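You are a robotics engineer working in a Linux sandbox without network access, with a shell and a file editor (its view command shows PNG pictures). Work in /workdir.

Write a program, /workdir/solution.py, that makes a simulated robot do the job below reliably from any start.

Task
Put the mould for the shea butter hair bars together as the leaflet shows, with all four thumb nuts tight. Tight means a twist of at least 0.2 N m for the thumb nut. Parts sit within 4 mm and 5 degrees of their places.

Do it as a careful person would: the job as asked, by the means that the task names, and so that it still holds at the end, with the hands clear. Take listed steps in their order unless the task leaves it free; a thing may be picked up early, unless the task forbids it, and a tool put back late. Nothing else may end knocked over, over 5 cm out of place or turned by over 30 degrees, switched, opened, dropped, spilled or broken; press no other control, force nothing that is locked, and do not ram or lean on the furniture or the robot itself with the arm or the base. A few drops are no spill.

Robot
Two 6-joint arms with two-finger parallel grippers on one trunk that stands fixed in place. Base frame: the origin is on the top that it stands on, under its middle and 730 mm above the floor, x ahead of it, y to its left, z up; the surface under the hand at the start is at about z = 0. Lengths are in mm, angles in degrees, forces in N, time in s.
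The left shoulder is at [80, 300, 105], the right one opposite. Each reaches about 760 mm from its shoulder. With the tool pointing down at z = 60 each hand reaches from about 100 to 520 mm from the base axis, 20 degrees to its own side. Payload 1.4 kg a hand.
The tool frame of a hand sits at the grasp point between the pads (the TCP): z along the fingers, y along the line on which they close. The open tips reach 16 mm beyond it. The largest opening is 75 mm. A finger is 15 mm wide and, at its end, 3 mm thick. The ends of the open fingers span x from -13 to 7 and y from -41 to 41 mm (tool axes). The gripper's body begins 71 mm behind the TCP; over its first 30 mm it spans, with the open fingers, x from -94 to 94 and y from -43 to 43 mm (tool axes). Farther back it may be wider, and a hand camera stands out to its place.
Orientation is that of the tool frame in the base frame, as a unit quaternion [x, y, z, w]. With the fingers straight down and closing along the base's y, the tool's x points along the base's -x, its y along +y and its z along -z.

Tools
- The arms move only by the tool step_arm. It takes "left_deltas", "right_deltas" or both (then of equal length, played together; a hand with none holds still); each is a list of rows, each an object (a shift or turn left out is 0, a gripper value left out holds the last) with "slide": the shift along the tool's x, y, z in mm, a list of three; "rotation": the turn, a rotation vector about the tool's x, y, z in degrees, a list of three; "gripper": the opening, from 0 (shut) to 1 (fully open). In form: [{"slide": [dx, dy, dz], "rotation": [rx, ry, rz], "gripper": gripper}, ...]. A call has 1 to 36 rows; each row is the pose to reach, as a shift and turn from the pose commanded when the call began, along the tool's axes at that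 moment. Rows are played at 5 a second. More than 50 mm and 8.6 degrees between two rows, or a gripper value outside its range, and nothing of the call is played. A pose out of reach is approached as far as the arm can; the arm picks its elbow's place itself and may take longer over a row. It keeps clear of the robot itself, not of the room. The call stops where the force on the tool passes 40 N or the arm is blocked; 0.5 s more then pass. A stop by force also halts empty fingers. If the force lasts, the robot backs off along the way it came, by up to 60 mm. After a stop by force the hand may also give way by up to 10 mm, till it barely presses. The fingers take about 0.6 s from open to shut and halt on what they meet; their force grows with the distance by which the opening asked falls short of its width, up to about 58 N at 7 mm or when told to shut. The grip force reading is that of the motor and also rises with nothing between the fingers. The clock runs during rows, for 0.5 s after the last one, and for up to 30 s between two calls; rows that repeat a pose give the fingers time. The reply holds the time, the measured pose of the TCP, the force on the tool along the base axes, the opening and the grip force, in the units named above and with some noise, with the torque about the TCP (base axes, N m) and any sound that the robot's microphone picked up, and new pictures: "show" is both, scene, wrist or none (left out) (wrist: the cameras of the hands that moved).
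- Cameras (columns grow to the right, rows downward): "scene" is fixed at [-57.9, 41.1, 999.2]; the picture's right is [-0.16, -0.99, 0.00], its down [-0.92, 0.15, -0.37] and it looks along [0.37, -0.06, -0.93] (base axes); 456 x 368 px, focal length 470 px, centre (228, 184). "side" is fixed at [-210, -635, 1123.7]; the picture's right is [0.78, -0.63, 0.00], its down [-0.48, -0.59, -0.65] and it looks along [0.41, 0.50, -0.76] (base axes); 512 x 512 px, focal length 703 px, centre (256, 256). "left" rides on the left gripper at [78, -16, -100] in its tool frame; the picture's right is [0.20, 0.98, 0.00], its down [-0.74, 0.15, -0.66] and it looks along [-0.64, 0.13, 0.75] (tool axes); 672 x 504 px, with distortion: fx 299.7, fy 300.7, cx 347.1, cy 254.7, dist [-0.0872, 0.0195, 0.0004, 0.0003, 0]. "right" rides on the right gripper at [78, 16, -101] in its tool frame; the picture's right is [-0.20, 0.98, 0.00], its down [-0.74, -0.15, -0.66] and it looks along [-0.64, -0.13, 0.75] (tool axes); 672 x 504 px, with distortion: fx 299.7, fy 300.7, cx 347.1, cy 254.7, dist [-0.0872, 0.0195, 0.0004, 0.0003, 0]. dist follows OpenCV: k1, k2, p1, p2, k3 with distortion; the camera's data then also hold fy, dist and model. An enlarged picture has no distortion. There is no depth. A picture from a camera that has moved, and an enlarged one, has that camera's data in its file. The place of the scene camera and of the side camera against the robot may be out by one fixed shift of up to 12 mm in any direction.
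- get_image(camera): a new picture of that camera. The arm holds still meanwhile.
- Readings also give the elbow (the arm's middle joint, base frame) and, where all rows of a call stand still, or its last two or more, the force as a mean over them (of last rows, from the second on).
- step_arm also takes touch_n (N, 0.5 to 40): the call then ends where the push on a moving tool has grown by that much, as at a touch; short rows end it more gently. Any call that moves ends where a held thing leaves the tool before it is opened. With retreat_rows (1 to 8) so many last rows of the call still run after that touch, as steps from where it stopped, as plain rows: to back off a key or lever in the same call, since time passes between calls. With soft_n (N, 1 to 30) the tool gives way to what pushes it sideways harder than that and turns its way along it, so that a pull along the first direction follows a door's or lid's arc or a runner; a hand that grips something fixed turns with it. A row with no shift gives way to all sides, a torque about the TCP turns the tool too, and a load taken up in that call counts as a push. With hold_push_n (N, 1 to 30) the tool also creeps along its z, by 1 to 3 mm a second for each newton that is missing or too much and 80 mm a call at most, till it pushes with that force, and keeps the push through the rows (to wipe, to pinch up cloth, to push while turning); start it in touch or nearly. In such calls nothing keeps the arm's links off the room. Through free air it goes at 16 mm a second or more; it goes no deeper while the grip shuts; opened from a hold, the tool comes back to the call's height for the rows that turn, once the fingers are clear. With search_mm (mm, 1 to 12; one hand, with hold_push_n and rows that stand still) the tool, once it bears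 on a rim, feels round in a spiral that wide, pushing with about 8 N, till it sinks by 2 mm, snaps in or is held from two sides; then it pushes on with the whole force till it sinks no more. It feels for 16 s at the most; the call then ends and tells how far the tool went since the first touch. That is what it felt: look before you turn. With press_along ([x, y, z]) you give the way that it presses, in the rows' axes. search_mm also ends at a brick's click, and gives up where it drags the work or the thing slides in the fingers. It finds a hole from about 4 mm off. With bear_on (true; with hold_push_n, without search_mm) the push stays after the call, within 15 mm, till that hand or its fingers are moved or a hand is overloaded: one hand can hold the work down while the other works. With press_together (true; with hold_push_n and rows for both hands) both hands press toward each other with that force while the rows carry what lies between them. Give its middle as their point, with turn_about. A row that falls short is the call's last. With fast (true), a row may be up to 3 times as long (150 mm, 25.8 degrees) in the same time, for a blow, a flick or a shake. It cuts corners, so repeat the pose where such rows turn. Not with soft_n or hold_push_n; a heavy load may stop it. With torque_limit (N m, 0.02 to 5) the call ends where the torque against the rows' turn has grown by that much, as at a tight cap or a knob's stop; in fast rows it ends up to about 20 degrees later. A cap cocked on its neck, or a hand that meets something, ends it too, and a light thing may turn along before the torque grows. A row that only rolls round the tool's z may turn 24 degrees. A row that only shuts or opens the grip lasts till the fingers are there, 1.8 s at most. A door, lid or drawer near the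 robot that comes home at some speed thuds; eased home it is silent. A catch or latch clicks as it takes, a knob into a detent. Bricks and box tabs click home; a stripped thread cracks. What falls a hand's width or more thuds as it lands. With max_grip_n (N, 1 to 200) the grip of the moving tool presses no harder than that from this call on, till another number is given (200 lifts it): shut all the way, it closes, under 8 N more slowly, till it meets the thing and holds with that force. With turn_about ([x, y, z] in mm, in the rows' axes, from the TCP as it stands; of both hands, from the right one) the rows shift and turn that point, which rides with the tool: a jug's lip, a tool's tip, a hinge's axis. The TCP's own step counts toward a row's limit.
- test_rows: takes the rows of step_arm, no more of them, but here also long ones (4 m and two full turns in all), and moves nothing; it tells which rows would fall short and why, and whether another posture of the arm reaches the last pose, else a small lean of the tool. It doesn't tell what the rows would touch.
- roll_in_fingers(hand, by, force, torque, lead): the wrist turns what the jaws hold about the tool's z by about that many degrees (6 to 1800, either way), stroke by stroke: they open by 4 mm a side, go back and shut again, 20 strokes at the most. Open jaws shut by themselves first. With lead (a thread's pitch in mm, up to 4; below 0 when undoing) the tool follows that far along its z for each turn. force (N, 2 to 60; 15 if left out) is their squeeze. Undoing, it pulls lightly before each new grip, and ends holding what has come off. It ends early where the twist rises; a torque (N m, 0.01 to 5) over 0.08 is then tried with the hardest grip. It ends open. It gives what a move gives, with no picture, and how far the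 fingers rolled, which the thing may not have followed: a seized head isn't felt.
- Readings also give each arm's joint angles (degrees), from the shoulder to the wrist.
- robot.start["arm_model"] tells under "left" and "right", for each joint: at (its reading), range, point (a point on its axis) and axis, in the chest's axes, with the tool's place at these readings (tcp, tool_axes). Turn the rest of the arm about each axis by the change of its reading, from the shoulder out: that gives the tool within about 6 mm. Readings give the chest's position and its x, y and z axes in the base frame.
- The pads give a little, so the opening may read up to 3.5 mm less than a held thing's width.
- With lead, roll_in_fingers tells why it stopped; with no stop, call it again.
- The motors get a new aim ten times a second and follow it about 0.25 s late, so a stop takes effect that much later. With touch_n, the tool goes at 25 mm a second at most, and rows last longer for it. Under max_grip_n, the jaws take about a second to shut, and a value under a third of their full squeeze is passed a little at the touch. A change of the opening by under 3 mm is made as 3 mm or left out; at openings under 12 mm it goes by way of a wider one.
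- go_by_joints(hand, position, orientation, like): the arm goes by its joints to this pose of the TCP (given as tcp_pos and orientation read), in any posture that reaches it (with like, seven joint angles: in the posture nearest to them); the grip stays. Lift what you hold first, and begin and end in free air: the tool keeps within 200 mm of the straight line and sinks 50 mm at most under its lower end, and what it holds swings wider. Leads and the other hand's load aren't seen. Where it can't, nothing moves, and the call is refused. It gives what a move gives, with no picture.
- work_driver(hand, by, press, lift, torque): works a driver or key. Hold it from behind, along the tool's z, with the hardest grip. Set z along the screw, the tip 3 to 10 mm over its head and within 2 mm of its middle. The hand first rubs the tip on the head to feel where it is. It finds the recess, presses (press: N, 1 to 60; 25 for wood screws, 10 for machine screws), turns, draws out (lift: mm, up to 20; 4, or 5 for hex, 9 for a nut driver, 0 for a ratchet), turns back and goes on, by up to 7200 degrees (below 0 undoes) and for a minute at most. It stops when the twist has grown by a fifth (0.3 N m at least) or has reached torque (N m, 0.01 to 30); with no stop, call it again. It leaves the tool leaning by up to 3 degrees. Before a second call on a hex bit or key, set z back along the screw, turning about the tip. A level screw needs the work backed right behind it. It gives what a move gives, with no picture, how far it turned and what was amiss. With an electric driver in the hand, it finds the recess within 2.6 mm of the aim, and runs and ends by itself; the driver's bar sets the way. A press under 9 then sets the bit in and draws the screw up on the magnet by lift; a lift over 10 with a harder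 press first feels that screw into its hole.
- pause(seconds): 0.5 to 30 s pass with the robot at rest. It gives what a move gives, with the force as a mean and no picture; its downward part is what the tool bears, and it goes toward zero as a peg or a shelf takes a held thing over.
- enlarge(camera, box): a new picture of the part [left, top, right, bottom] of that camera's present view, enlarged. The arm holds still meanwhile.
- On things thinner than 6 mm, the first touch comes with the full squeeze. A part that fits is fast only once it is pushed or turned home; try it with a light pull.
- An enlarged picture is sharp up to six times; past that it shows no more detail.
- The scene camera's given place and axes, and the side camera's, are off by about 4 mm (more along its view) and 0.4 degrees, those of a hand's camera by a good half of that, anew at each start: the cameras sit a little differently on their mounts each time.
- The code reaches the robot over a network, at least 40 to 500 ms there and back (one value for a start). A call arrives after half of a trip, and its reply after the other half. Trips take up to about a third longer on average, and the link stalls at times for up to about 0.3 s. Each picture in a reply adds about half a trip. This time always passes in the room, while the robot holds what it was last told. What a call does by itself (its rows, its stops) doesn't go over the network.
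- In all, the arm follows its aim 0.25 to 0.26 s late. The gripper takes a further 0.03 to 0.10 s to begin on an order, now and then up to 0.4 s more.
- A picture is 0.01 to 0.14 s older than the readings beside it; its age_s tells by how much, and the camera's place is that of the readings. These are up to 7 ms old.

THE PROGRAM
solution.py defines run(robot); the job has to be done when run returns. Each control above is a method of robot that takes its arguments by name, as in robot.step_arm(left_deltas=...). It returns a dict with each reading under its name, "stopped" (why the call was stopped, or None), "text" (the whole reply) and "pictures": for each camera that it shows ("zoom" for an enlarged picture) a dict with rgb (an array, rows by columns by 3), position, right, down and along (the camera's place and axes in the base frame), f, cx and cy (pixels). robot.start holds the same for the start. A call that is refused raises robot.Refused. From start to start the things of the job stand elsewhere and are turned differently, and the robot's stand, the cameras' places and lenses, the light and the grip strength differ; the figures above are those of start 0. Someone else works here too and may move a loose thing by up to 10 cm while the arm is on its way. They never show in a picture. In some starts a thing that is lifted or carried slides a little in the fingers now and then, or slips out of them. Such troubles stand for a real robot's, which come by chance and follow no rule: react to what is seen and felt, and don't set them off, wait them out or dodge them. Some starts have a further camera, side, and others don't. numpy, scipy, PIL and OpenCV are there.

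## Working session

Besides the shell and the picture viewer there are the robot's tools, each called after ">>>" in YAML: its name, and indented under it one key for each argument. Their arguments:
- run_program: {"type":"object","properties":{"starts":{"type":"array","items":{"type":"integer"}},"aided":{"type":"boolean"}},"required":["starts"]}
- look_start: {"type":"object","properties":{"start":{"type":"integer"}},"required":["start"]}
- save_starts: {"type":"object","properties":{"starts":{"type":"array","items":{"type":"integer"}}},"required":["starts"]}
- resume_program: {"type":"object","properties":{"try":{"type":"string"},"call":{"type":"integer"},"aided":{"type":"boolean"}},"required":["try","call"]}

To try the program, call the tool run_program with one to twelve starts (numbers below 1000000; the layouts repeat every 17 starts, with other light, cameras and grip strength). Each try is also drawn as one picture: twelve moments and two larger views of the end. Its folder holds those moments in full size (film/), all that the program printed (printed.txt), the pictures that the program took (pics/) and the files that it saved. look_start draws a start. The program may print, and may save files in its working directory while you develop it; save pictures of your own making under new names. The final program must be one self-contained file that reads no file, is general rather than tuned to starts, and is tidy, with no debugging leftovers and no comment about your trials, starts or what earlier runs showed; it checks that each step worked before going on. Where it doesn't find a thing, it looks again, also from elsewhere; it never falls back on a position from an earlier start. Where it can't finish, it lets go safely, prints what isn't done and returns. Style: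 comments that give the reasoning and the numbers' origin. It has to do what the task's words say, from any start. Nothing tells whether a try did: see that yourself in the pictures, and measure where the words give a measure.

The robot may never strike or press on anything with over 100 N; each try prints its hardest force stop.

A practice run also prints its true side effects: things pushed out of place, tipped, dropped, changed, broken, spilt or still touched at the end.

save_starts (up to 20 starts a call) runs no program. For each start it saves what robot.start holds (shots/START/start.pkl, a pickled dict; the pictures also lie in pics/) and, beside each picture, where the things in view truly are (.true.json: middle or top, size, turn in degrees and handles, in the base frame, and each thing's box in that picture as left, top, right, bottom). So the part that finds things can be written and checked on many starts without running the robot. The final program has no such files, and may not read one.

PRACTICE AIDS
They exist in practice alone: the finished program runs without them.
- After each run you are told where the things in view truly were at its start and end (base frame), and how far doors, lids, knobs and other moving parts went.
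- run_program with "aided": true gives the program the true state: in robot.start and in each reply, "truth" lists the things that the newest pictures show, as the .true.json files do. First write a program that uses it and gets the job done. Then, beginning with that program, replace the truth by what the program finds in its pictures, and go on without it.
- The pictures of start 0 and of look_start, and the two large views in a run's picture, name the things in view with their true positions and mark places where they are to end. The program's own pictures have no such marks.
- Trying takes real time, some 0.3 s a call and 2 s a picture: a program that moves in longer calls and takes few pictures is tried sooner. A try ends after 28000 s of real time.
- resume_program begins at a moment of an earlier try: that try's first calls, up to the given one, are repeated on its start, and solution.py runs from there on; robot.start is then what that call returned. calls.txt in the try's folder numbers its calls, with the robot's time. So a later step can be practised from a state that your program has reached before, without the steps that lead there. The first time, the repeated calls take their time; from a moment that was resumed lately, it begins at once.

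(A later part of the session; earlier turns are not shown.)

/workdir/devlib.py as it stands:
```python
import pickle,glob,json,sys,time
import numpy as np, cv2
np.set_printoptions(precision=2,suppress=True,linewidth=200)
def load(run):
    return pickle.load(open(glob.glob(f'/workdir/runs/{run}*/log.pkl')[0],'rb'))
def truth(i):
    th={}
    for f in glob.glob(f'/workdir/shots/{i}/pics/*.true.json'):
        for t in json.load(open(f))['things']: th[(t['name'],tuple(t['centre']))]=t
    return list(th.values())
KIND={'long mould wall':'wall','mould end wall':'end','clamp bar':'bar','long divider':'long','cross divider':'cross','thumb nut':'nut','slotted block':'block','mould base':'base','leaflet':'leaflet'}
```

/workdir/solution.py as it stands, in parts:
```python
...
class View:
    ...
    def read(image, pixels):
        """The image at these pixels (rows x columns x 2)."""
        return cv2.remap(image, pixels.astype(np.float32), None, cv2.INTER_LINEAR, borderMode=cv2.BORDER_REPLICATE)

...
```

>>> run_program:
  starts: [0,1,2,4,5,7,9,10,11,12,13,14]

```text
start 0: the program ran to its end; ended at 611 s after 230 calls; force stops 0; side effects: none; picture: runs/023_start0/film.png
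truly, at the start (base frame, mm): long mould wall middle [338.0, 268.0, 23.0], turned 92.0 degrees; mould end wall middle [361.0, -300.0, 28.0], turned -114.0 degrees; clamp bar middle [133.0, -36.0, 7.0], turned 103.0 degrees; long mould wall middle [398.0, 288.0, 23.0], turned 88.0 degrees; mould end wall middle [394.0, -314.0, 28.0], turned -114.0 degrees; clamp bar middle [192.0, 126.0, 7.0], turned -89.0 degrees; long divider middle [427.0, -329.0, 27.0], turned -114.0 degrees; cross divider middle [262.0, -256.0, 35.0], turned -114.0 degrees; cross divider middle [295.0, -271.0, 35.0], turned -114.0 degrees; cross divider middle [328.0, -285.0, 35.0], turned -114.0 degrees; thumb nut middle [92.0, 75.0, 8.0], turned -82.0 degrees; thumb nut middle [225.0, 357.0, 8.0], turned 3.0 degrees; thumb nut middle [450.0, 322.0, 8.0], turned -56.0 degrees; thumb nut middle [244.0, 305.0, 8.0], turned 145.0 degrees; slotted block middle [345.0, -293.0, 8.0], turned -24.0 degrees; small hair roller middle [385.0, -531.0, 31.0], turned -180.0 degrees
truly, at the end (base frame, mm): long mould wall middle [338.0, 268.0, 23.0], turned 92.0 degrees; mould end wall middle [361.0, -300.0, 28.0], turned -114.0 degrees; clamp bar middle [133.0, -36.0, 7.0], turned 103.0 degrees; long mould wall middle [398.0, 288.0, 23.0], turned 88.0 degrees; mould end wall middle [394.0, -314.0, 28.0], turned -114.0 degrees; clamp bar middle [191.0, 126.0, 7.0], turned -91.0 degrees; long divider middle [427.0, -329.0, 27.0], turned -114.0 degrees; cross divider middle [262.0, -256.0, 35.0], turned -114.0 degrees; cross divider middle [295.0, -271.0, 35.0], turned -114.0 degrees; cross divider middle [328.0, -285.0, 35.0], turned -114.0 degrees; thumb nut middle [92.0, 75.0, 8.0], turned -82.0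 degrees; thumb nut middle [160.0, -170.0, 8.0], turned 8.0 degrees; thumb nut middle [450.0, 322.0, 8.0], turned -56.0 degrees; thumb nut middle [186.0, 249.0, 8.0], turned 168.0 degrees; mould base middle [301.0, -20.0, 40.0], turned -90.0 degrees; slotted block middle [345.0, -293.0, 8.0], turned -24.0 degrees
the thumb nut has left the left hand
nut away done 3 t155 []
the thumb nut has left the left hand
nut away done 3 t288 []
the thumb nut has left the left hand
nut away done 6 t491 ['the fingers did not get down beside the thumb nut']
the thumb nut has left the right hand
nut away done 3 t607 []
calls 230 time 610.8 cpu 74

start 1: the program ran to its end; ended at 671 s after 243 calls; force stops 0; side effects: bars nut1 was dropped, not set down; picture: runs/023_start1/film.png
truly, at the start (base frame, mm): long mould wall middle [503.0, 545.0, 23.0], turned 175.0 degrees; mould end wall middle [251.0, -97.0, 28.0], turned -99.0 degrees; clamp bar middle [132.0, 143.0, 7.0], turned 160.0 degrees; long mould wall middle [436.0, 286.0, 23.0], turned 97.0 degrees; mould end wall middle [287.0, -103.0, 28.0], turned -99.0 degrees; clamp bar middle [242.0, 380.0, 7.0], turned 37.0 degrees; long divider middle [322.0, -109.0, 27.0], turned -99.0 degrees; cross divider middle [144.0, -80.0, 35.0], turned -99.0 degrees; cross divider middle [180.0, -86.0, 35.0], turned -99.0 degrees; cross divider middle [216.0, -92.0, 35.0], turned -99.0 degrees; thumb nut middle [437.0, 481.0, 8.0], turned 97.0 degrees; thumb nut middle [141.0, 529.0, 8.0], turned -178.0 degrees; thumb nut middle [280.0, 618.0, 8.0], turned -147.0 degrees; thumb nut middle [176.0, 237.0, 8.0], turned 81.0 degrees; small hair roller middle [385.0, -331.0, 31.0], turned -180.0 degrees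; large hair roller middle [319.0, -331.0, 31.0], turned -180.0 degrees
truly, at the end (base frame, mm): long mould wall middle [503.0, 545.0, 23.0], turned 175.0 degrees; mould end wall middle [251.0, -97.0, 28.0], turned -99.0 degrees; clamp bar middle [132.0, 143.0, 7.0], turned 160.0 degrees; long mould wall middle [436.0, 286.0, 23.0], turned 97.0 degrees; mould end wall middle [287.0, -103.0, 28.0], turned -99.0 degrees; clamp bar middle [242.0, 380.0, 7.0], turned 37.0 degrees; long divider middle [322.0, -109.0, 27.0], turned -99.0 degrees; cross divider middle [144.0, -80.0, 35.0], turned -99.0 degrees; cross divider middle [180.0, -86.0, 35.0], turned -99.0 degrees; cross divider middle [216.0, -92.0, 35.0], turned -99.0 degrees; thumb nut middle [438.0, 480.0, 8.0], turned 99.0 degrees; thumb nut middle [137.0, 449.0, 8.0], turned 115.0 degrees; thumb nut middle [280.0, 618.0, 8.0], turned -147.0 degrees; thumb nut middle [176.0, 237.0, 8.0], turned 81.0 degrees; small hair roller middle [385.0, -331.0, 31.0], turned -180.0 degrees; large hair roller middle [319.0, -331.0, 31.0], turned -180.0 degrees
the thumb nut has left the left hand
nut away done 5 t252 []
the thumb nut has left the left hand
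nut away done 4 t366 []
the thumb nut has left the left hand
nut away done 4 t493 []
the thumb nut has left the left hand
nut away done 3 t668 []
calls 243 time 671.3 cpu 96

start 2: the program ran to its end; ended at 640 s after 231 calls; force stops 0; side effects: none; picture: runs/023_start2/film.png
truly, at the start (base frame, mm): long mould wall middle [446.0, 715.0, 23.0], turned 81.0 degrees; mould end wall middle [257.0, 99.0, 28.0], turned -92.0 degrees; clamp bar middle [192.0, 757.0, 7.0], turned 161.0 degrees; long mould wall middle [185.0, 592.0, 23.0], turned -1.0 degrees; mould end wall middle [293.0, 98.0, 28.0], turned -92.0 degrees; clamp bar middle [141.0, 522.0, 7.0], turned 165.0 degrees; long divider middle [329.0, 97.0, 27.0], turned -92.0 degrees; cross divider middle [149.0, 102.0, 35.0], turned -92.0 degrees; cross divider middle [185.0, 101.0, 35.0], turned -92.0 degrees; cross divider middle [221.0, 100.0, 35.0], turned -92.0 degrees; thumb nut middle [185.0, 391.0, 8.0], turned -126.0 degrees; thumb nut middle [16.0, 736.0, 8.0], turned -3.0 degrees; thumb nut middle [374.0, 693.0, 8.0], turned 116.0 degrees; thumb nut middle [296.0, 812.0, 8.0], turned -65.0 degrees; medium hair roller middle [385.0, -267.0, 31.0], turned -180.0 degrees; small hair roller middle [385.0, -335.0, 31.0], turned -180.0 degrees
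truly, at the end (base frame, mm): long mould wall middle [446.0, 715.0, 23.0], turned 81.0 degrees; mould end wall middle [257.0, 99.0, 28.0], turned -92.0 degrees; clamp bar middle [192.0, 757.0, 7.0], turned 161.0 degrees; long mould wall middle [185.0, 592.0, 23.0], turned -1.0 degrees; mould end wall middle [293.0, 98.0, 28.0], turned -92.0 degrees; clamp bar middle [141.0, 522.0, 7.0], turned 165.0 degrees; long divider middle [329.0, 97.0, 27.0], turned -92.0 degrees; cross divider middle [149.0, 102.0, 35.0], turned -92.0 degrees; cross divider middle [185.0, 101.0, 35.0], turned -92.0 degrees; cross divider middle [221.0, 100.0, 35.0], turned -92.0 degrees; thumb nut middle [177.0, -40.0, 8.0], turned -106.0 degrees; thumb nut middle [214.0, -3.0, 11.0], turned 47.0 degrees; thumb nut middle [374.0, 693.0, 8.0], turned 116.0 degrees; thumb nut middle [296.0, 812.0, 8.0], turned -65.0 degrees; medium hair roller middle [253.0, -131.0, 31.0], turned -180.0 degrees; large hair roller middle [319.0, -131.0, 31.0], turned 179.0 degrees
the thumb nut has left the left hand
nut away done 3 t142 []
the thumb nut has left the left hand
nut away done 3 t242 []
the thumb nut has left the left hand
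nut away done 5 t398 []
the thumb nut has left the left hand
nut away done 3 t637 []
calls 231 time 640.2 cpu 83

start 4: the program ran to its end; ended at 832 s after 279 calls; force stops 0; side effects: rollers leaflet was pushed out of place; bars nut3 was dropped, not set down; bars nut0 was dropped, not set down; picture: runs/023_start4/film.png
truly, at the start (base frame, mm): long mould wall middle [362.0, 452.0, 23.0], turned 81.0 degrees; mould end wall middle [279.0, -114.0, 28.0], turned -67.0 degrees; clamp bar middle [539.0, 485.0, 7.0], turned 79.0 degrees; long mould wall middle [431.0, 143.0, 23.0], turned -76.0 degrees; mould end wall middle [312.0, -99.0, 28.0], turned -67.0 degrees; clamp bar middle [296.0, 420.0, 7.0], turned -89.0 degrees; long divider middle [345.0, -85.0, 27.0], turned -67.0 degrees; cross divider middle [179.0, -156.0, 35.0], turned -67.0 degrees; cross divider middle [213.0, -142.0, 35.0], turned -67.0 degrees; cross divider middle [246.0, -128.0, 35.0], turned -67.0 degrees; thumb nut middle [165.0, 441.0, 8.0], turned -130.0 degrees; thumb nut middle [67.0, 424.0, 8.0], turned -21.0 degrees; thumb nut middle [131.0, 184.0, 8.0], turned -83.0 degrees; thumb nut middle [26.0, 564.0, 8.0], turned -157.0 degrees; small hair roller middle [385.0, -331.0, 31.0], turned -180.0 degrees; large hair roller middle [319.0, -331.0, 31.0], turned -180.0 degrees
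truly, at the end (base frame, mm): long mould wall middle [391.0, 459.0, 23.0], turned 85.0 degrees; mould end wall middle [279.0, -114.0, 28.0], turned -67.0 degrees; clamp bar middle [539.0, 485.0, 7.0], turned 79.0 degrees; long mould wall middle [431.0, 143.0, 23.0], turned -76.0 degrees; mould end wall middle [312.0, -99.0, 28.0], turned -67.0 degrees; clamp bar middle [296.0, 420.0, 7.0], turned -89.0 degrees; long divider middle [345.0, -85.0, 27.0], turned -67.0 degrees; cross divider middle [179.0, -156.0, 35.0], turned -67.0 degrees; cross divider middle [213.0, -142.0, 35.0], turned -67.0 degrees; cross divider middle [246.0, -128.0, 35.0], turned -67.0 degrees; thumb nut middle [165.0, 2.0, 8.0], turned 57.0 degrees; thumb nut middle [67.0, 424.0, 8.0], turned -21.0 degrees; thumb nut middle [131.0, 184.0, 8.0], turned -83.0 degrees; thumb nut middle [146.0, 633.0, 13.0], turned -97.0 degrees; slotted block middle [262.0, -121.0, 8.0], turned 23.0 degrees; mould base middle [301.0, 180.0, 40.0], turned -90.0 degrees
the thumb nut has left the left hand
nut away done 5 t280 []
the thumb nut has left the left hand
the thumb nut has left the left hand
nut away done 7 t500 ['the left arm stopped: stopped in row 9 (left hand): the held']
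the thumb nut has left the left hand
the long wall has left the left hand
nut away NOT DONE 7 t828 ['the left arm stopped: stopped in row 8 (left hand): the held']
calls 279 time 831.4 cpu 128

start 5: the program ran to its end; ended at 917 s after 315 calls; force stops 0; side effects: none; picture: runs/023_start5/film.png
truly, at the start (base frame, mm): long mould wall middle [316.0, 227.0, 23.0], turned -82.0 degrees; mould end wall middle [307.0, -281.0, 28.0], turned -66.0 degrees; clamp bar middle [156.0, 408.0, 7.0], turned -15.0 degrees; long mould wall middle [413.0, 242.0, 23.0], turned 99.0 degrees; mould end wall middle [340.0, -267.0, 28.0], turned -66.0 degrees; clamp bar middle [444.0, 48.0, 7.0], turned 72.0 degrees; long divider middle [373.0, -252.0, 27.0], turned -66.0 degrees; cross divider middle [208.0, -324.0, 35.0], turned -66.0 degrees; cross divider middle [241.0, -310.0, 35.0], turned -66.0 degrees; cross divider middle [274.0, -295.0, 35.0], turned -66.0 degrees; thumb nut middle [252.0, 223.0, 8.0], turned -149.0 degrees; thumb nut middle [400.0, 445.0, 8.0], turned 96.0 degrees; thumb nut middle [529.0, 265.0, 8.0], turned 145.0 degrees; thumb nut middle [123.0, 216.0, 8.0], turned -127.0 degrees; slotted block middle [290.0, -288.0, 8.0], turned 24.0 degrees; small hair roller middle [385.0, -531.0, 31.0], turned -180.0 degrees
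truly, at the end (base frame, mm): long mould wall middle [331.0, 229.0, 23.0], turned -90.0 degrees; mould end wall middle [307.0, -281.0, 28.0], turned -66.0 degrees; clamp bar middle [156.0, 408.0, 7.0], turned -15.0 degrees; long mould wall middle [413.0, 242.0, 23.0], turned 99.0 degrees; mould end wall middle [340.0, -267.0, 28.0], turned -66.0 degrees; clamp bar middle [444.0, 48.0, 7.0], turned 72.0 degrees; long divider middle [373.0, -252.0, 27.0], turned -66.0 degrees; cross divider middle [208.0, -324.0, 35.0], turned -66.0 degrees; cross divider middle [241.0, -310.0, 35.0], turned -66.0 degrees; cross divider middle [274.0, -295.0, 35.0], turned -66.0 degrees; thumb nut middle [144.0, 130.0, 8.0], turned -119.0 degrees; thumb nut middle [304.0, 264.0, 8.0], turned 168.0 degrees; thumb nut middle [529.0, 265.0, 8.0], turned 145.0 degrees; thumb nut middle [123.0, 216.0, 8.0], turned -127.0 degrees; slotted block middle [290.0, -288.0, 8.0], turned 24.0 degrees; small hair roller middle [385.0, -531.0, 31.0], turned -180.0 degrees
the thumb nut has left the left hand
nut away done 5 t279 []
the thumb nut has left the left hand
nut away NOT DONE 7 t916 ['what looked like the thumb nut from afar is not it', 'what looked like the thumb nut from afar is not it', 'what looked like the thumb nut from afar is not it', 'what looked like the thumb nut from afar is not it', 'what looked like the thumb nut from afar is not it', 'what looked like the thumb nut from afar is not it']
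calls 315 time 916.3 cpu 211

start 7: the program ran to its end; ended at 568 s after 245 calls; force stops 0; side effects: none; picture: runs/023_start7/film.png
truly, at the start (base frame, mm): long mould wall middle [351.0, 190.0, 23.0], turned -96.0 degrees; mould end wall middle [341.0, -318.0, 28.0], turned -88.0 degrees; clamp bar middle [78.0, 128.0, 7.0], turned -121.0 degrees; long mould wall middle [401.0, 195.0, 23.0], turned 90.0 degrees; mould end wall middle [377.0, -316.0, 28.0], turned -88.0 degrees; clamp bar middle [190.0, 277.0, 7.0], turned -106.0 degrees; long divider middle [413.0, -315.0, 27.0], turned -88.0 degrees; cross divider middle [233.0, -322.0, 35.0], turned -88.0 degrees; cross divider middle [269.0, -320.0, 35.0], turned -88.0 degrees; cross divider middle [305.0, -319.0, 35.0], turned -88.0 degrees; thumb nut middle [502.0, 112.0, 8.0], turned 90.0 degrees; thumb nut middle [232.0, 118.0, 8.0], turned -175.0 degrees; thumb nut middle [144.0, -142.0, 8.0], turned 21.0 degrees; thumb nut middle [484.0, 197.0, 8.0], turned 144.0 degrees; slotted block middle [323.0, -318.0, 8.0], turned 2.0 degrees; leaflet middle [581.0, -137.0, 133.0], turned -87.0 degrees
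truly, at the end (base frame, mm): long mould wall middle [351.0, 190.0, 23.0], turned -96.0 degrees; mould end wall middle [341.0, -318.0, 28.0], turned -88.0 degrees; clamp bar middle [78.0, 128.0, 7.0], turned -121.0 degrees; long mould wall middle [401.0, 195.0, 23.0], turned 90.0 degrees; mould end wall middle [377.0, -316.0, 28.0], turned -88.0 degrees; clamp bar middle [190.0, 277.0, 7.0], turned -106.0 degrees; long divider middle [413.0, -315.0, 27.0], turned -88.0 degrees; cross divider middle [233.0, -322.0, 35.0], turned -88.0 degrees; cross divider middle [269.0, -320.0, 35.0], turned -88.0 degrees; cross divider middle [305.0, -319.0, 35.0], turned -88.0 degrees; thumb nut middle [502.0, 112.0, 8.0], turned 90.0 degrees; thumb nut middle [232.0, 118.0, 8.0], turned -175.0 degrees; thumb nut middle [350.0, -604.0, 8.0], turned -174.0 degrees; thumb nut middle [484.0, 197.0, 8.0], turned 144.0 degrees; slotted block middle [323.0, -318.0, 8.0], turned 2.0 degrees; medium hair roller middle [253.0, -581.0, 31.0], turned -180.0 degrees
the thumb nut has left the right hand
nut away NOT DONE 7 t564 ['injected', 'what looked like the thumb nut from afar is not it', 'what looked like the thumb nut from afar is not it', 'what looked like the thumb nut from afar is not it', 'what looked like the thumb nut from afar is not it']
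calls 245 time 563.8 cpu 109

start 9: the program ran to its end; ended at 679 s after 561 calls; force stops 0; side effects: bars nut2 was dropped, not set down; bars nut1 was dropped, not set down; bars nut0 was dropped, not set down; picture: runs/023_start9/film.png
truly, at the start (base frame, mm): long mould wall middle [195.0, 760.0, 23.0], turned 6.0 degrees; mould end wall middle [346.0, 5.0, 28.0], turned -86.0 degrees; clamp bar middle [384.0, 483.0, 7.0], turned 79.0 degrees; long mould wall middle [157.0, 422.0, 23.0], turned -103.0 degrees; mould end wall middle [382.0, 8.0, 28.0], turned -86.0 degrees; clamp bar middle [459.0, 496.0, 7.0], turned 96.0 degrees; long divider middle [418.0, 10.0, 27.0], turned -86.0 degrees; cross divider middle [238.0, -3.0, 35.0], turned -86.0 degrees; cross divider middle [274.0, 0.0, 35.0], turned -86.0 degrees; cross divider middle [310.0, 3.0, 35.0], turned -86.0 degrees; thumb nut middle [243.0, 615.0, 8.0], turned 111.0 degrees; thumb nut middle [80.0, 508.0, 8.0], turned 164.0 degrees; thumb nut middle [143.0, 581.0, 8.0], turned -179.0 degrees; thumb nut middle [368.0, 599.0, 8.0], turned 108.0 degrees; large hair roller middle [385.0, -299.0, 31.0], turned 180.0 degrees; small hair roller middle [385.0, -231.0, 31.0], turned -180.0 degrees
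truly, at the end (base frame, mm): long mould wall middle [195.0, 760.0, 23.0], turned 6.0 degrees; mould end wall middle [346.0, 5.0, 28.0], turned -86.0 degrees; clamp bar middle [114.0, 638.0, 7.0], turned 20.0 degrees; long mould wall middle [147.0, 156.0, 23.0], turned 80.0 degrees; mould end wall middle [382.0, 8.0, 28.0], turned -86.0 degrees; clamp bar middle [459.0, 496.0, 7.0], turned 96.0 degrees; long divider middle [418.0, 10.0, 27.0], turned -86.0 degrees; cross divider middle [238.0, -3.0, 35.0], turned -86.0 degrees; cross divider middle [274.0, 0.0, 35.0], turned -86.0 degrees; cross divider middle [310.0, 3.0, 35.0], turned -86.0 degrees; thumb nut middle [327.0, 431.0, 13.0], turned 114.0 degrees; thumb nut middle [217.0, 384.0, 8.0], turned -165.0 degrees; thumb nut middle [207.0, 292.0, 8.0], turned 74.0 degrees; thumb nut middle [368.0, 599.0, 8.0], turned 108.0 degrees; small hair roller middle [385.0, -231.0, 31.0], turned -180.0 degrees; large hair roller middle [319.0, -231.0, 31.0], turned -180.0 degrees
the thumb nut has left the left hand
nut away done 5 t195 []
the thumb nut has left the left hand
nut away NOT DONE 7 t284 ['no hand can take the thumb nut to its place', 'no hand can take the thumb nut to its place', 'no hand can take the thumb nut to its place', 'no hand can take the thumb nut to its place', 'no hand can take the thumb nut to its place']
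the thumb nut has left the left hand
nut away NOT DONE 7 t548 ['the right arm stopped: it fell short', 'the right arm stopped: it fell short', 'the right arm stopped: it fell short', 'the right arm stopped: it fell short', 'the right arm stopped: it fell short']
the thumb nut has left the left hand
nut away NOT DONE 7 t679 ['no hand can take the thumb nut to its place', 'no hand can take the thumb nut to its place', 'no hand can take the thumb nut to its place']
calls 561 time 678.9 cpu 96

start 10: the program ran to its end; ended at 921 s after 294 calls; force stops 0; side effects: none; picture: runs/023_start10/film.png
truly, at the start (base frame, mm): long mould wall middle [303.0, 250.0, 23.0], turned 76.0 degrees; mould end wall middle [268.0, -256.0, 28.0], turned -83.0 degrees; clamp bar middle [159.0, 374.0, 7.0], turned 108.0 degrees; long mould wall middle [375.0, 224.0, 23.0], turned 90.0 degrees; mould end wall middle [303.0, -251.0, 28.0], turned -83.0 degrees; clamp bar middle [486.0, 302.0, 7.0], turned -49.0 degrees; long divider middle [339.0, -247.0, 27.0], turned -83.0 degrees; cross divider middle [161.0, -269.0, 35.0], turned -83.0 degrees; cross divider middle [196.0, -265.0, 35.0], turned -83.0 degrees; cross divider middle [232.0, -260.0, 35.0], turned -83.0 degrees; thumb nut middle [213.0, 194.0, 8.0], turned 62.0 degrees; thumb nut middle [264.0, 392.0, 8.0], turned 179.0 degrees; thumb nut middle [182.0, 107.0, 8.0], turned -23.0 degrees; thumb nut middle [392.0, 387.0, 8.0], turned -143.0 degrees; slotted block middle [250.0, -258.0, 8.0], turned 7.0 degrees; leaflet middle [553.0, -93.0, 133.0], turned -88.0 degrees
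truly, at the end (base frame, mm): long mould wall middle [303.0, 250.0, 23.0], turned 76.0 degrees; mould end wall middle [268.0, -256.0, 28.0], turned -83.0 degrees; clamp bar middle [159.0, 374.0, 7.0], turned 108.0 degrees; long mould wall middle [375.0, 224.0, 23.0], turned 90.0 degrees; mould end wall middle [303.0, -251.0, 28.0], turned -83.0 degrees; clamp bar middle [486.0, 302.0, 7.0], turned -49.0 degrees; long divider middle [339.0, -247.0, 27.0], turned -83.0 degrees; cross divider middle [161.0, -269.0, 35.0], turned -83.0 degrees; cross divider middle [196.0, -265.0, 35.0], turned -83.0 degrees; cross divider middle [232.0, -260.0, 35.0], turned -83.0 degrees; thumb nut middle [47.0, -34.0, 13.0], turned 64.0 degrees; thumb nut middle [264.0, 392.0, 8.0], turned 179.0 degrees; thumb nut middle [181.0, 107.0, 8.0], turned -23.0 degrees; thumb nut middle [13.0, -805.0, 13.0], turned -155.0 degrees; mould base middle [301.0, -20.0, 40.0], turned -90.0 degrees; leaflet middle [553.0, -93.0, 133.0], turned -88.0 degrees
the thumb nut has left the left hand
nut away NOT DONE 7 t172 ['no hand can take the thumb nut to its place', 'no hand can take the thumb nut to its place', 'no hand can take the thumb nut to its place', 'no hand can take the thumb nut to its place', 'no hand can take the thumb nut to its place']
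the thumb nut has left the left hand
nut away done 4 t388 []
the thumb nut has left the right hand
nut away NOT DONE 7 t920 ['what looked like the thumb nut from afar is not it', 'what looked like the thumb nut from afar is not it', 'what looked like the thumb nut from afar is not it', 'what looked like the thumb nut from afar is not it', 'what looked like the thumb nut from afar is not it']
calls 294 time 920.2 cpu 195

start 11: the program ran to its end; ended at 553 s after 218 calls; force stops 0; side effects: bars nut1 was dropped, not set down; bars nut2 was dropped, not set down; bars side0 was dropped, not set down; picture: runs/023_start11/film.png
truly, at the start (base frame, mm): long mould wall middle [364.0, 331.0, 23.0], turned -92.0 degrees; mould end wall middle [304.0, -274.0, 28.0], turned -103.0 degrees; clamp bar middle [241.0, 294.0, 7.0], turned -101.0 degrees; long mould wall middle [472.0, 340.0, 23.0], turned -107.0 degrees; mould end wall middle [339.0, -282.0, 28.0], turned -103.0 degrees; clamp bar middle [103.0, 86.0, 7.0], turned 121.0 degrees; long divider middle [374.0, -290.0, 27.0], turned -103.0 degrees; cross divider middle [199.0, -250.0, 35.0], turned -103.0 degrees; cross divider middle [234.0, -258.0, 35.0], turned -103.0 degrees; cross divider middle [269.0, -266.0, 35.0], turned -103.0 degrees; thumb nut middle [305.0, 351.0, 8.0], turned 25.0 degrees; thumb nut middle [206.0, 432.0, 8.0], turned 177.0 degrees; thumb nut middle [312.0, 428.0, 8.0], turned 158.0 degrees; thumb nut middle [130.0, 240.0, 8.0], turned 151.0 degrees; slotted block middle [287.0, -270.0, 8.0], turned -13.0 degrees; small hair roller middle [385.0, -481.0, 31.0], turned -180.0 degrees
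truly, at the end (base frame, mm): long mould wall middle [365.0, 330.0, 23.0], turned -91.0 degrees; mould end wall middle [304.0, -274.0, 28.0], turned -103.0 degrees; clamp bar middle [241.0, 294.0, 7.0], turned -101.0 degrees; long mould wall middle [472.0, 340.0, 23.0], turned -107.0 degrees; mould end wall middle [339.0, -282.0, 28.0], turned -103.0 degrees; clamp bar middle [103.0, 86.0, 7.0], turned 121.0 degrees; long divider middle [374.0, -290.0, 27.0], turned -103.0 degrees; cross divider middle [199.0, -250.0, 35.0], turned -103.0 degrees; cross divider middle [234.0, -258.0, 35.0], turned -103.0 degrees; cross divider middle [269.0, -266.0, 35.0], turned -103.0 degrees; thumb nut middle [335.0, 279.0, 13.0], turned -4.0 degrees; thumb nut middle [135.0, -148.0, 8.0], turned -72.0 degrees; thumb nut middle [191.0, 179.0, 8.0], turned -5.0 degrees; thumb nut middle [130.0, 240.0, 8.0], turned 151.0 degrees; slotted block middle [287.0, -270.0, 8.0], turned -13.0 degrees; mould base middle [301.0, 30.0, 40.0], turned -90.0 degrees
the thumb nut has left the left hand
nut away NOT DONE 7 t148 ['there is no room for the long wall on the table', 'there is no room for the long wall on the table', 'there is no room for the long wall on the table', 'there is no room for the long wall on the table']
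the thumb nut has left the left hand
nut away done 3 t262 []
the thumb nut has left the left hand
nut away done 5 t442 []
the thumb nut has left the left hand
nut away done 3 t549 []
calls 218 time 552.6 cpu 82

start 12: the program ran to its end; ended at 603 s after 318 calls; force stops 0; side effects: bars nut0 was dropped, not set down; bars nut1 was dropped, not set down; picture: runs/023_start12/film.png
truly, at the start (base frame, mm): long mould wall middle [343.0, 471.0, 23.0], turned -100.0 degrees; mould end wall middle [205.0, -104.0, 28.0], turned -108.0 degrees; clamp bar middle [162.0, 391.0, 7.0], turned 20.0 degrees; long mould wall middle [401.0, 445.0, 23.0], turned 90.0 degrees; mould end wall middle [239.0, -115.0, 28.0], turned -108.0 degrees; clamp bar middle [275.0, 448.0, 7.0], turned -96.0 degrees; long divider middle [274.0, -126.0, 27.0], turned -108.0 degrees; cross divider middle [103.0, -70.0, 35.0], turned -108.0 degrees; cross divider middle [137.0, -81.0, 35.0], turned -108.0 degrees; cross divider middle [171.0, -92.0, 35.0], turned -108.0 degrees; thumb nut middle [190.0, 138.0, 8.0], turned -67.0 degrees; thumb nut middle [170.0, 516.0, 8.0], turned -153.0 degrees; thumb nut middle [561.0, 425.0, 8.0], turned 175.0 degrees; thumb nut middle [90.0, 175.0, 8.0], turned 73.0 degrees; small hair roller middle [385.0, -331.0, 31.0], turned -180.0 degrees; large hair roller middle [319.0, -331.0, 31.0], turned -180.0 degrees
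truly, at the end (base frame, mm): long mould wall middle [343.0, 471.0, 23.0], turned -100.0 degrees; mould end wall middle [205.0, -104.0, 28.0], turned -108.0 degrees; clamp bar middle [162.0, 391.0, 7.0], turned 20.0 degrees; long mould wall middle [401.0, 445.0, 23.0], turned 90.0 degrees; mould end wall middle [239.0, -115.0, 28.0], turned -108.0 degrees; clamp bar middle [275.0, 448.0, 7.0], turned -96.0 degrees; long divider middle [274.0, -126.0, 27.0], turned -108.0 degrees; cross divider middle [103.0, -70.0, 35.0], turned -108.0 degrees; cross divider middle [137.0, -81.0, 35.0], turned -108.0 degrees; cross divider middle [171.0, -92.0, 35.0], turned -108.0 degrees; thumb nut middle [124.0, 122.0, 8.0], turned -59.0 degrees; thumb nut middle [9.0, 261.0, 13.0], turned -80.0 degrees; thumb nut middle [561.0, 425.0, 8.0], turned 175.0 degrees; thumb nut middle [90.0, 175.0, 8.0], turned 73.0 degrees; large hair roller middle [319.0, -331.0, 31.0], turned -180.0 degrees; medium hair roller middle [253.0, -331.0, 31.0], turned -180.0 degrees
the thumb nut has left the left hand
nut away done 3 t134 []
the thumb nut has left the left hand
nut away NOT DONE 7 t265 ['no hand can take the thumb nut to its place', 'no hand can take the thumb nut to its place', 'no hand can take the thumb nut to its place', 'no hand can take the thumb nut to its place', 'no hand can take the thumb nut to its place']
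the thumb nut has left the right hand
nut away done 4 t458 []
the thumb nut has left the left hand
nut away done 3 t599 []
calls 318 time 602.6 cpu 102

start 13: the program ran to its end; ended at 356 s after 123 calls; force stops 0; side effects: none; picture: runs/023_start13/film.png
truly, at the start (base frame, mm): long mould wall middle [324.0, 543.0, 23.0], turned -90.0 degrees; mould end wall middle [229.0, 37.0, 28.0], turned -82.0 degrees; clamp bar middle [113.0, 459.0, 7.0], turned 159.0 degrees; long mould wall middle [405.0, 548.0, 23.0], turned -95.0 degrees; mould end wall middle [264.0, 42.0, 28.0], turned -82.0 degrees; clamp bar middle [248.0, 486.0, 7.0], turned -65.0 degrees; long divider middle [300.0, 47.0, 27.0], turned -82.0 degrees; cross divider middle [122.0, 22.0, 35.0], turned -82.0 degrees; cross divider middle [157.0, 27.0, 35.0], turned -82.0 degrees; cross divider middle [193.0, 32.0, 35.0], turned -82.0 degrees; thumb nut middle [233.0, 603.0, 8.0], turned -58.0 degrees; thumb nut middle [307.0, 711.0, 8.0], turned 128.0 degrees; thumb nut middle [194.0, 383.0, 8.0], turned 146.0 degrees; thumb nut middle [136.0, 594.0, 8.0], turned -76.0 degrees; large hair roller middle [385.0, -299.0, 31.0], turned 180.0 degrees; small hair roller middle [385.0, -231.0, 31.0], turned -180.0 degrees
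truly, at the end (base frame, mm): long mould wall middle [324.0, 543.0, 23.0], turned -90.0 degrees; mould end wall middle [229.0, 37.0, 28.0], turned -82.0 degrees; clamp bar middle [113.0, 459.0, 7.0], turned 159.0 degrees; long mould wall middle [405.0, 548.0, 23.0], turned -95.0 degrees; mould end wall middle [264.0, 42.0, 28.0], turned -82.0 degrees; clamp bar middle [248.0, 486.0, 7.0], turned -65.0 degrees; long divider middle [300.0, 47.0, 27.0], turned -82.0 degrees; cross divider middle [122.0, 22.0, 35.0], turned -82.0 degrees; cross divider middle [157.0, 27.0, 35.0], turned -82.0 degrees; cross divider middle [193.0, 32.0, 35.0], turned -82.0 degrees; thumb nut middle [233.0, 603.0, 8.0], turned -58.0 degrees; thumb nut middle [307.0, 711.0, 8.0], turned 128.0 degrees; thumb nut middle [74.0, 180.0, 8.0], turned -108.0 degrees; thumb nut middle [36.0, 42.0, 13.0], turned 155.0 degrees; slotted block middle [211.0, 34.0, 8.0], turned 8.0 degrees; mould base middle [301.0, 280.0, 40.0], turned -90.0 degrees
the thumb nut has left the left hand
nut away NOT DONE 7 t136 ['no hand can take the thumb nut to its place', 'no hand can take the thumb nut to its place', 'no hand can take the thumb nut to its place', 'no hand can take the thumb nut to its place', 'no hand can take the thumb nut to its place']
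nut away done 2 t220 []
the thumb nut has left the left hand
nut away NOT DONE 7 t353 ['the right arm stopped: it fell short', 'the right arm stopped: it fell short', 'the right arm stopped: it fell short', 'the right arm stopped: it fell short', 'the right arm stopped: it fell short']
self.follow(path[1:], opening, free)
    ~~~~~~~~~~~^^^^^^^^^^^^^^^^^^^^^^^^^
  File "solution.py", line 1171, in follow
    self.play([self.aims_for(path[0], 0.8 * senses[0]), *aims, aims[-1], self.aims_for(path[-1], np.zeros(6))],
    ~~~~~~~~~^^^^^^^^^^^^^^^^^^^^^^^^^^^^^^^^^^^^^^^^^^^^^^^^^^^^^^^^^^^^^^^^^^^^^^^^^^^^^^^^^^^^^^^^^^^^^^^^^^
              opening, **options)
              ^^^^^^^^^^^^^^^^^^^
  File "solution.py", line 1148, in play
    raise Stopped(f"the {self.name} arm stopped: {reply['stopped'] or 'it fell short'}")
<run_path>.Stopped: the right arm stopped: it fell short

calls 123 time 355.4 cpu 42

start 14: the program ran to its end; ended at 714 s after 333 calls; force stops 0; side effects: none; picture: runs/023_start14/film.png
truly, at the start (base frame, mm): long mould wall middle [334.0, 337.0, 23.0], turned -88.0 degrees; mould end wall middle [342.0, -231.0, 28.0], turned -115.0 degrees; clamp bar middle [208.0, 278.0, 7.0], turned 60.0 degrees; long mould wall middle [394.0, 327.0, 23.0], turned 92.0 degrees; mould end wall middle [374.0, -246.0, 28.0], turned -115.0 degrees; clamp bar middle [214.0, 395.0, 7.0], turned -174.0 degrees; long divider middle [407.0, -261.0, 27.0], turned -115.0 degrees; cross divider middle [244.0, -185.0, 35.0], turned -115.0 degrees; cross divider middle [277.0, -200.0, 35.0], turned -115.0 degrees; cross divider middle [309.0, -215.0, 35.0], turned -115.0 degrees; thumb nut middle [413.0, 517.0, 8.0], turned 178.0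 degrees; thumb nut middle [455.0, 200.0, 8.0], turned -2.0 degrees; thumb nut middle [142.0, 78.0, 8.0], turned 176.0 degrees; thumb nut middle [-18.0, 172.0, 8.0], turned 94.0 degrees; slotted block middle [326.0, -223.0, 8.0], turned -25.0 degrees; small hair roller middle [385.0, -431.0, 31.0], turned -180.0 degrees
truly, at the end (base frame, mm): long mould wall middle [334.0, 337.0, 23.0], turned -89.0 degrees; mould end wall middle [342.0, -231.0, 28.0], turned -115.0 degrees; clamp bar middle [208.0, 278.0, 7.0], turned 60.0 degrees; long mould wall middle [398.0, 327.0, 23.0], turned 95.0 degrees; mould end wall middle [374.0, -246.0, 28.0], turned -115.0 degrees; clamp bar middle [214.0, 395.0, 7.0], turned -174.0 degrees; long divider middle [407.0, -261.0, 27.0], turned -115.0 degrees; cross divider middle [244.0, -185.0, 35.0], turned -115.0 degrees; cross divider middle [277.0, -200.0, 35.0], turned -115.0 degrees; cross divider middle [309.0, -215.0, 35.0], turned -115.0 degrees; thumb nut middle [413.0, 517.0, 8.0], turned 178.0 degrees; thumb nut middle [455.0, 200.0, 8.0], turned -2.0 degrees; thumb nut middle [198.0, 466.0, 8.0], turned -78.0 degrees; thumb nut middle [373.0, 227.0, 8.0], turned 18.0 degrees; slotted block middle [326.0, -223.0, 8.0], turned -25.0 degrees; large hair roller middle [319.0, -431.0, 31.0], turned -180.0 degrees
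the thumb nut has left the left hand
nut away NOT DONE 7 t317 ['injected', 'the fingers did not get down beside the thumb nut', 'the fingers did not get down beside the thumb nut', 'the fingers did not get down beside the thumb nut', 'the fingers did not get down beside the thumb nut']
the thumb nut has left the left hand
nut away done 5 t484 ['injected']
the thumb nut has left the left hand
nut away done 5 t710 []
calls 333 time 713.4 cpu 114
```

```bash
cd /workdir; f(){ grep -v "  view\|in hand\|nudge\|CHECKP\| near \|at grasp\|reach across\|meeting first" runs/023_start$1/log.txt | cut -c1-${2:-210}; }; echo == 4; f 4 | sed -n '22,75p'; echo == 13; f 13 300| tail -32 | head -22
```

```text
== 4
 107  315.8 TROUBLE the left arm stopped: stopped in row 8 (left hand): the held thing left the tool; the commanded pose is now the measured one
 109  317.0 DROPPED nut at [ 16.3 576.1 118.9]
 113  325.5 close in nut known True kept False at [-68.5 506.9   7.6] up [-0.0, -0.0, -1.0] y [-0.0, -1.0, 0.0]
 116  336.5 close in nut known True kept True at [-68.5 506.8   7.6] up [-0.0, 0.0, -1.0] y [-0.0, -1.0, -0.0]
 116  336.5 fetch nut left cost 14.4 grasp [ 1.3  1.5 -3.8] [-0. -0.  1.]
 124  361.1 step_arm -> left joints allow a turn about the tool's z of: [130.0, -110.0] | stopped in row 9 (left hand): the held thing left the tool; the commanded pose is now the measured one
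 124  361.1 TROUBLE the left arm stopped: stopped in row 9 (left hand): the held thing left the tool; the commanded pose is now the measured one
 126  362.4 DROPPED nut at [-67.8 507.5   8.2]
 131  375.1 close in nut known True kept False at [-67.6 507.6   7.6] up [0.0, -0.0, -1.0] y [0.0, -1.0, 0.0]
 134  388.0 close in nut known True kept True at [-67.7 507.4   7.6] up [-0.0, -0.0, -1.0] y [-0.0, -1.0, 0.0]
 134  388.0 fetch nut left cost 14.4 grasp [ 0.7  1.9 -3.8] [-0. -0.  1.]
 144  417.7 meeting cost 31.0 of which grasp 18.3 at [318.4   4.5 308.1] up [0.25, -0.95, 0.19] grasp [ 6.9 -2.5 20.5] [-0.3  0.1 -0.9]
 172  499.8 STOOD UP nut [129.6  55.8   7.6] 0.9999999999036596 1.0
 173  504.0 plan nut left cost 0.4 spot 0 margin 6 grasp [-1.5  1.3 19. ] [ 0. -0. -1.]
 173  504.0 plan nut left cost 0.3 spot 0 margin 6 grasp [-1.5  1.3 19. ] [ 0. -0. -1.]
 186  545.9 INJECT drop nut [223.4 356.5 173.7] True
 187  548.0 step_arm -> left joints allow a turn about the tool's z of: [110.0, -190.0] | heard: thud
 188  550.3 TROUBLE injected
 189  550.3 DROPPED nut at [223.4 356.3 175.7]
 195  569.7 close in nut known False kept False at [337.4 417.   13.1] up [0.73, 0.68, 0.0] y [-0.0, -0.0, 1.0]
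 200  590.6 close in nut known True kept False at [ 68.  404.2  15.4] up [-0.01, -0.01, 1.0] y [0.01, 1.0, 0.01]
 202  599.8 close in nut known False kept False at [ 68.  404.2  15.4] up [-0.01, -0.01, 1.0] y [0.01, 1.0, 0.01]
 204  606.3 close in nut known False kept False at [ 68.  404.2  15.4] up [-0.01, -0.01, 1.0] y [0.01, 1.0, 0.01]
 221  669.2 close in nut known False kept False at [337.6 422.5  13.1] up [0.9, -0.44, -0.0] y [0.0, -0.0, 1.0]
 224  680.6 close in nut known True kept False at [341.6 422.4   4.8] up [0.02, -0.0, -1.0] y [0.0, -1.0, 0.0]
 227  690.8 close in nut known True kept True at [336.2 422.4  13.2] up [0.07, -0.07, -1.0] y [-0.0, -1.0, 0.07]
 227  690.8 make room: wall 7 mm from the nut
 238  724.9 step_arm -> left joints allow a turn about the tool's z of: [180.0, -60.0] | stopped in row 8 (left hand): the held thing left the tool; the commanded pose is now the measured one
 238  724.9 TROUBLE the left arm stopped: stopped in row 8 (left hand): the held thing left the tool; the commanded pose is now the measured one
 240  726.1 DROPPED wall at [370.8 450.3 125.4]
 244  734.4 close in wall known True kept False at [382.8 457.3  22.5] up [-0.0, 0.0, 1.0] y [-1.0, 0.09, -0.0]
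 247  748.8 close in wall known True kept True at [382.6 457.2  22.5] up [0.0, 0.0, 1.0] y [-1.0, 0.09, 0.0]
 247  748.8 fetch nut left cost 15.0 grasp [-0.3 -0.8 -4.7] [0.1 0.2 1. ]
 257  777.5 meeting cost 23.5 of which grasp 21.1 at [288.4  -1.7 433.1] up [0.3, -0.94, 0.13] grasp [11.1 -4.  19.9] [-0.6  0.2 -0.8]
 279  831.4 step_arm -> right joints allow a turn about the tool's z of: [30.0, -200.0] | heard: thud
== 13
 109  324.4 test_rows -> left hand would fall short: row 5, 16, 17, 18, 19, 20, 21 (row 5: joint 6 at its end (1 is at the shoulder); short by 81.0 mm and 252.0 degrees; no clear posture reaches the last pose from here)
 109  324.4 plan nut right cost 26.8 spot 1 margin 6 grasp [ 0.8 -0.3 19.9] [-0.2  0.1 -1. ]
 113  343.5 TROUBLE the right arm stopped: it fell short
 115  345.8 TROUBLE the right arm stopped: it fell short
 117  348.1 TROUBLE the right arm stopped: it fell short
 119  350.6 TROUBLE the right arm stopped: it fell short
 121  353.0 TROUBLE the right arm stopped: it fell short
 123  355.4 Traceback (most recent call last):
  File "solution.py", line 224, in dev_run
    try: body(Rec(robot))
         ~~~~^^^^^^^^^^^^
  File "solution.py", line 2700, in body
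    j.recover()
    ~~~~~~~~~^^
  File "solution.py", line 2513, in recover
    self.rise(arm)
    ~~~~~~~~~^^^^^
  File "solution.py", line 1691, in rise
    arm.go(room.column(arm.tool.pose(), arm.opening))
    ~~~~~~^^^^^^^^^^^^^^^^^^^^^^^^^^^^^^^^^^^^^^^^^^^
  File "solution.py", line 1199, in go
    self.follow(path[1:], opening, free)
```

```bash
cd /workdir; grep -h "fetch nut\|STOOD UP\|shut to" runs/023_*/log.txt | cut -c1-150 | head -70
```

```text
  56  155.2 STOOD UP nut [189.6 247.5   7.6] 0.9999999996211516 0.9722623703916852
 106  287.6 STOOD UP nut [189.2 396.2   7.6] 0.9999999997763476 0.9999999999999998
 135  365.9 fetch nut left cost 6.1 grasp [0.  7.2 4. ] [-0.  -0.9  0.3]
 142  391.7 fetch nut left cost 8.2 grasp [ 0.   6.8 -4.2] [-0.  -0.8  0.6]
 183  490.6 STOOD UP nut [ 159.9 -414.5    7.6] 0.9999999994063289 0.9866818115628827
 229  607.3 STOOD UP nut [ 159.1 -172.8    7.6] 0.9999999996105227 1.0
  52  165.4 fetch nut left cost 11.5 grasp [-0.7  1.9 -3.8] [ 0. -0.  1.]
  88  252.0 STOOD UP nut [159.1  65.8   7.6] 0.9999999991456914 1.0000000000000002
 113  320.6 fetch nut left cost 12.4 grasp [ 0.  -7.2 11.2] [-0.   0.9 -0.3]
 130  366.4 STOOD UP nut [190.2 452.1   7.5] 0.9999999997531985 0.9757093549377633
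 162  450.0 fetch nut left cost 12.8 grasp [-0.   7.2 11.2] [ 0.  -0.9 -0.3]
 179  493.0 STOOD UP nut [190.5 452.8   7.6] 0.9999999995484297 0.9710712832845549
 242  667.9 STOOD UP nut [130.3 456.7   7.6] 0.9999999997219651 1.0
 101  332.9 fetch nut right cost 2.2 grasp [ 0.  -7.2 11.2] [-0.   0.9 -0.3]
 119  388.3 STOOD UP nut [ 156.4 -443.6    7.5] 0.9999999988554205 0.9456927407860706
 100  262.1 STOOD UP nut [159.1 160.6   7.6] 0.9999999998346345 1.0
 134  355.1 fetch nut left cost 0.8 grasp [-0.  -7.2  4. ] [0.  0.9 0.3]
 171  441.6 STOOD UP nut [ 130.9 -136.2    7.6] 0.9999999998618424 0.9724143982286536
 217  549.3 STOOD UP nut [189.1 191.8   7.6] 0.9999999999660294 0.9936257993860963
  52  134.0 STOOD UP nut [129.9 127.9   7.6] 0.9999999996051958 1.0
 247  411.5 fetch nut right cost 7.9 grasp [ 0.  -7.4 17.3] [-0.   0.9 -0.5]
 266  457.6 STOOD UP nut [399.9 -52.6   7.6] 0.999999999920327 1.0
 317  599.3 STOOD UP nut [129.  130.3   7.6] 0.9999999996074783 0.9940710963752425
  68  220.1 STOOD UP nut [130.  511.5   7.6] 0.9999999998485747 1.0
 152  233.7 fetch nut left cost 0.9 grasp [-2.  -0.3 -3.8] [ 0. -0.  1.]
 165  263.2 fetch nut left cost 1.0 grasp [-2.   0.3 -3.8] [ 0. -0.  1.]
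 174  280.4 fetch nut left cost 1.0 grasp [ 0.7 -0.4 -4.7] [-0.2  0.1  1. ]
 187  304.5 fetch nut left cost 1.3 grasp [-4.1 -2.4 -4.8] [0.2 0.1 1. ]
 252  484.0 STOOD UP nut [159.5 471.1   7.6] 0.9999999997262176 0.9807458638340542
 295  614.6 fetch nut right cost 3.0 grasp [ 0.  -0.8 -4.7] [-0.   0.2  1. ]
 332  709.7 STOOD UP nut [192.3 468.9   7.6] 0.9999999990230013 0.9985096348258155
  51  141.7 STOOD UP nut [400.6 218.1   7.6] 0.9999999996367934 0.9999999999999999
  94  242.3 STOOD UP nut [160.4 -51.5   7.6] 0.9999999994815795 0.9607588714160846
 118  302.6 fetch nut left cost 16.7 grasp [-0.  -7.2  4. ] [0.  0.9 0.3]
 159  398.2 STOOD UP nut [219.5 -51.7   7.6] 0.9999999987205269 0.9536911863731808
 230  637.0 STOOD UP nut [199.1 -16.4   7.6] 0.9999999999888153 0.6831361133540592
  59  179.8 fetch nut left cost 17.2 grasp [0.  7.2 4. ] [-0.  -0.9  0.3]
  95  280.0 STOOD UP nut [159.6  -2.6   7.6] 0.999999999779026 1.0000000000000002
 116  336.5 fetch nut left cost 14.4 grasp [ 1.3  1.5 -3.8] [-0. -0.  1.]
 134  388.0 fetch nut left cost 14.4 grasp [ 0.7  1.9 -3.8] [-0. -0.  1.]
 172  499.8 STOOD UP nut [129.6  55.8   7.6] 0.9999999999036596 1.0
 247  748.8 fetch nut left cost 15.0 grasp [-0.3 -0.8 -4.7] [0.1 0.2 1. ]
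  62  176.8 fetch nut right cost 0.3 grasp [-0.   2.  -3.8] [ 0. -0.  1.]
 102  278.9 STOOD UP nut [129.8 133.4   7.6] 0.9999999999882208 1.0000000000000002
  72  151.4 STOOD UP wall [159.1 152.4  22.5] 0.9999999837235797 1.0000000000000002
  92  195.3 STOOD UP nut [249.6 455.1   7.6] 0.9999999998414943 0.9931052544590836
 560  674.8 STOOD UP bar [129.8 633.    7. ] 0.9999999999078689 1.0000000000000002
```

```bash
cd /workdir; cat > t34.py <<'E'
import pickle,sys,numpy as np
np.set_printoptions(precision=1,suppress=True,linewidth=200)
from devlib import *
exec(open('solution.py').read())
_,R,_=pickle.load(open(sys.argv[1]+'/log.pkl','rb'))
for i in range(int(sys.argv[2])-1,min(len(R),int(sys.argv[3]))):
    n,k,r=R[i]
    if n in('get_image','enlarge'): continue
    h='left' if 'left_deltas' in k or k.get('hand')=='left' else 'right'
    print(i+1,n,h,len(k.get(h+'_deltas',[])),r.get(h+'_tcp_pos'),r.get(h+'_joint angles'),'F',r.get(h+'_contact_force'),'w',r.get(h+'_width'),' | '.join(l for l in r['text'].split('\n') if not l.startswith(('left_','right_','chest','time_s')))[:330])
print('left',R[i][2].get('left_tcp_pos'),R[i][2].get('left_joint angles'))
E
python3 t34.py runs/023_start13 109 118; echo; python3 t34.py runs/023_start4 272 279; tail -12 runs/023_start4/log.txt | cut -c1-200
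```

```text
109 test_rows left 21 None None F None w None left hand would fall short: row 5, 16, 17, 18, 19, 20, 21 (row 5: joint 6 at its end (1 is at the shoulder); short by 81.0 mm and 252.0 degrees; no clear posture reaches the last pose from here)
111 step_arm right 33 [77.0, 176.4, 149.7] [78.3, 38.3, 0.0, 51.7, 81.0, 77.0, 97.9] F [0.9, 3.8, 2.2] w 35.7 right joints allow a turn about the tool's z of: [10.0, -30.0]
113 step_arm right 14 [75.6, 172.1, 77.1] [78.6, 44.5, 0.0, 56.7, 78.1, 77.8, 98.0] F [2.2, 8.4, 4.6] w 35.4 right hand out of reach, approached as far as the arm can: row 8 (row 8: the arm would meet the robot's body; short by 13.0 mm and 1.0 degrees) | right joints allow a turn about the tool's z of: [10.0, -50.0]
114 go_by_joints right 0 [75.9, 171.8, 76.9] [78.6, 44.5, 0.0, 56.7, 78.2, 77.8, 97.9] F [0.3, -0.6, 0.9] w 35.7 
115 step_arm right 9 [76.0, 171.7, 76.9] [78.6, 44.5, 0.0, 56.7, 78.2, 77.8, 97.9] F [1.1, 3.1, 2.7] w 35.7 right hand out of reach, approached as far as the arm can: row 1 (row 1: the arm would meet the robot's body; short by 4.0 mm and 1.0 degrees) | right joints allow a turn about the tool's z of: [10.0, -40.0]
116 go_by_joints right 0 [76.1, 171.7, 76.9] [78.6, 44.5, 0.0, 56.7, 78.2, 77.8, 97.9] F [0.2, 1.2, 1.0] w 35.7 
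117 step_arm right 9 [75.7, 171.6, 76.8] [78.6, 44.6, 0.0, 56.7, 78.2, 77.8, 97.9] F [-0.8, -4.6, -0.7] w 35.7 right hand out of reach, approached as far as the arm can: row 1 (row 1: the arm would meet the robot's body; short by 3.0 mm and 1.0 degrees) | right joints allow a turn about the tool's z of: [10.0, -10.0]
118 go_by_joints right 0 [75.9, 171.6, 76.9] [78.6, 44.5, 0.0, 56.7, 78.2, 77.8, 97.9] F [0.2, -0.1, 0.4] w 35.7 
left [170.5, 601.6, 162.9] [-96.6, 7.8, 0.0, 104.5, 77.9, 47.1, 104.9]

273 step_arm right 6 [291.4, -19.9, 442.3] [28.1, -11.1, 0.0, 79.2, 42.4, 51.0, 79.6] F [-1.6, -0.3, -2.3] w 41.9 right joints allow a turn about the tool's z of: [30.0, -200.0]
275 step_arm right 4 [291.4, -19.9, 442.5] [28.0, -11.1, 0.0, 79.2, 42.4, 50.9, 79.5] F [-2.1, -0.5, 0.5] w 25.3 right joints allow a turn about the tool's z of: [30.0, -200.0]
276 step_arm left 4 [294.9, 13.4, 437.8] [32.2, -13.6, 0.0, 83.0, 27.3, 46.7, 6.6] F [0.8, -0.5, 0.7] w 41.9 left joints allow a turn about the tool's z of: [120.0, -110.0]
277 step_arm left 22 [264.2, 115.6, 449.8] [8.6, -22.0, 0.0, 81.7, 43.8, 23.5, -1.8] F [-1.3, -1.0, -4.3] w 41.9 left joints allow a turn about the tool's z of: [120.0, -120.0]
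279 step_arm right 4 [291.3, -19.7, 443.2] [28.0, -11.1, 0.0, 79.0, 42.4, 50.9, 79.5] F [-1.7, -0.2, -2.2] w 75.0 right joints allow a turn about the tool's z of: [30.0, -200.0] | heard: thud
left [264.0, 115.4, 450.0] [8.6, -22.0, 0.0, 81.6, 43.8, 23.5, -1.8]
 267  806.6 reach across 35 off [-4.6 -1.5  2.1] 1.3 match 0.98
 269  809.8   view own nu56/99/99
 269  809.8 reach across 35 off [-1.2 -2.9  0.4] 1.4 match 0.99
 270  809.8   view own nu56/98/99
 270  809.8 reach across 0 off [ -1.1  -2.9 -34.4] 1.4 match 0.98
 272  814.6   view own nu62/99/64
 272  814.6 reach across 0 off [-2.5 -1.  -0.1] 0.7 match 0.99
 274  817.7   view own nu64/99/61
 274  817.7 reach across 0 off [ 0.4 -0.8 -0.4] 0.6 match 0.99
 278  828.1 in hand 2.4 mm 0.5 deg, match 1.00
 278  828.1   view right bl3/100/100 ba76/89/99 wa33/94/76 wa84/98/100 ba17/84/100 ba21/100/99 nu68/100/65
 279  831.4 step_arm -> right joints allow a turn about the tool's z of: [30.0, -200.0] | heard: thud
```

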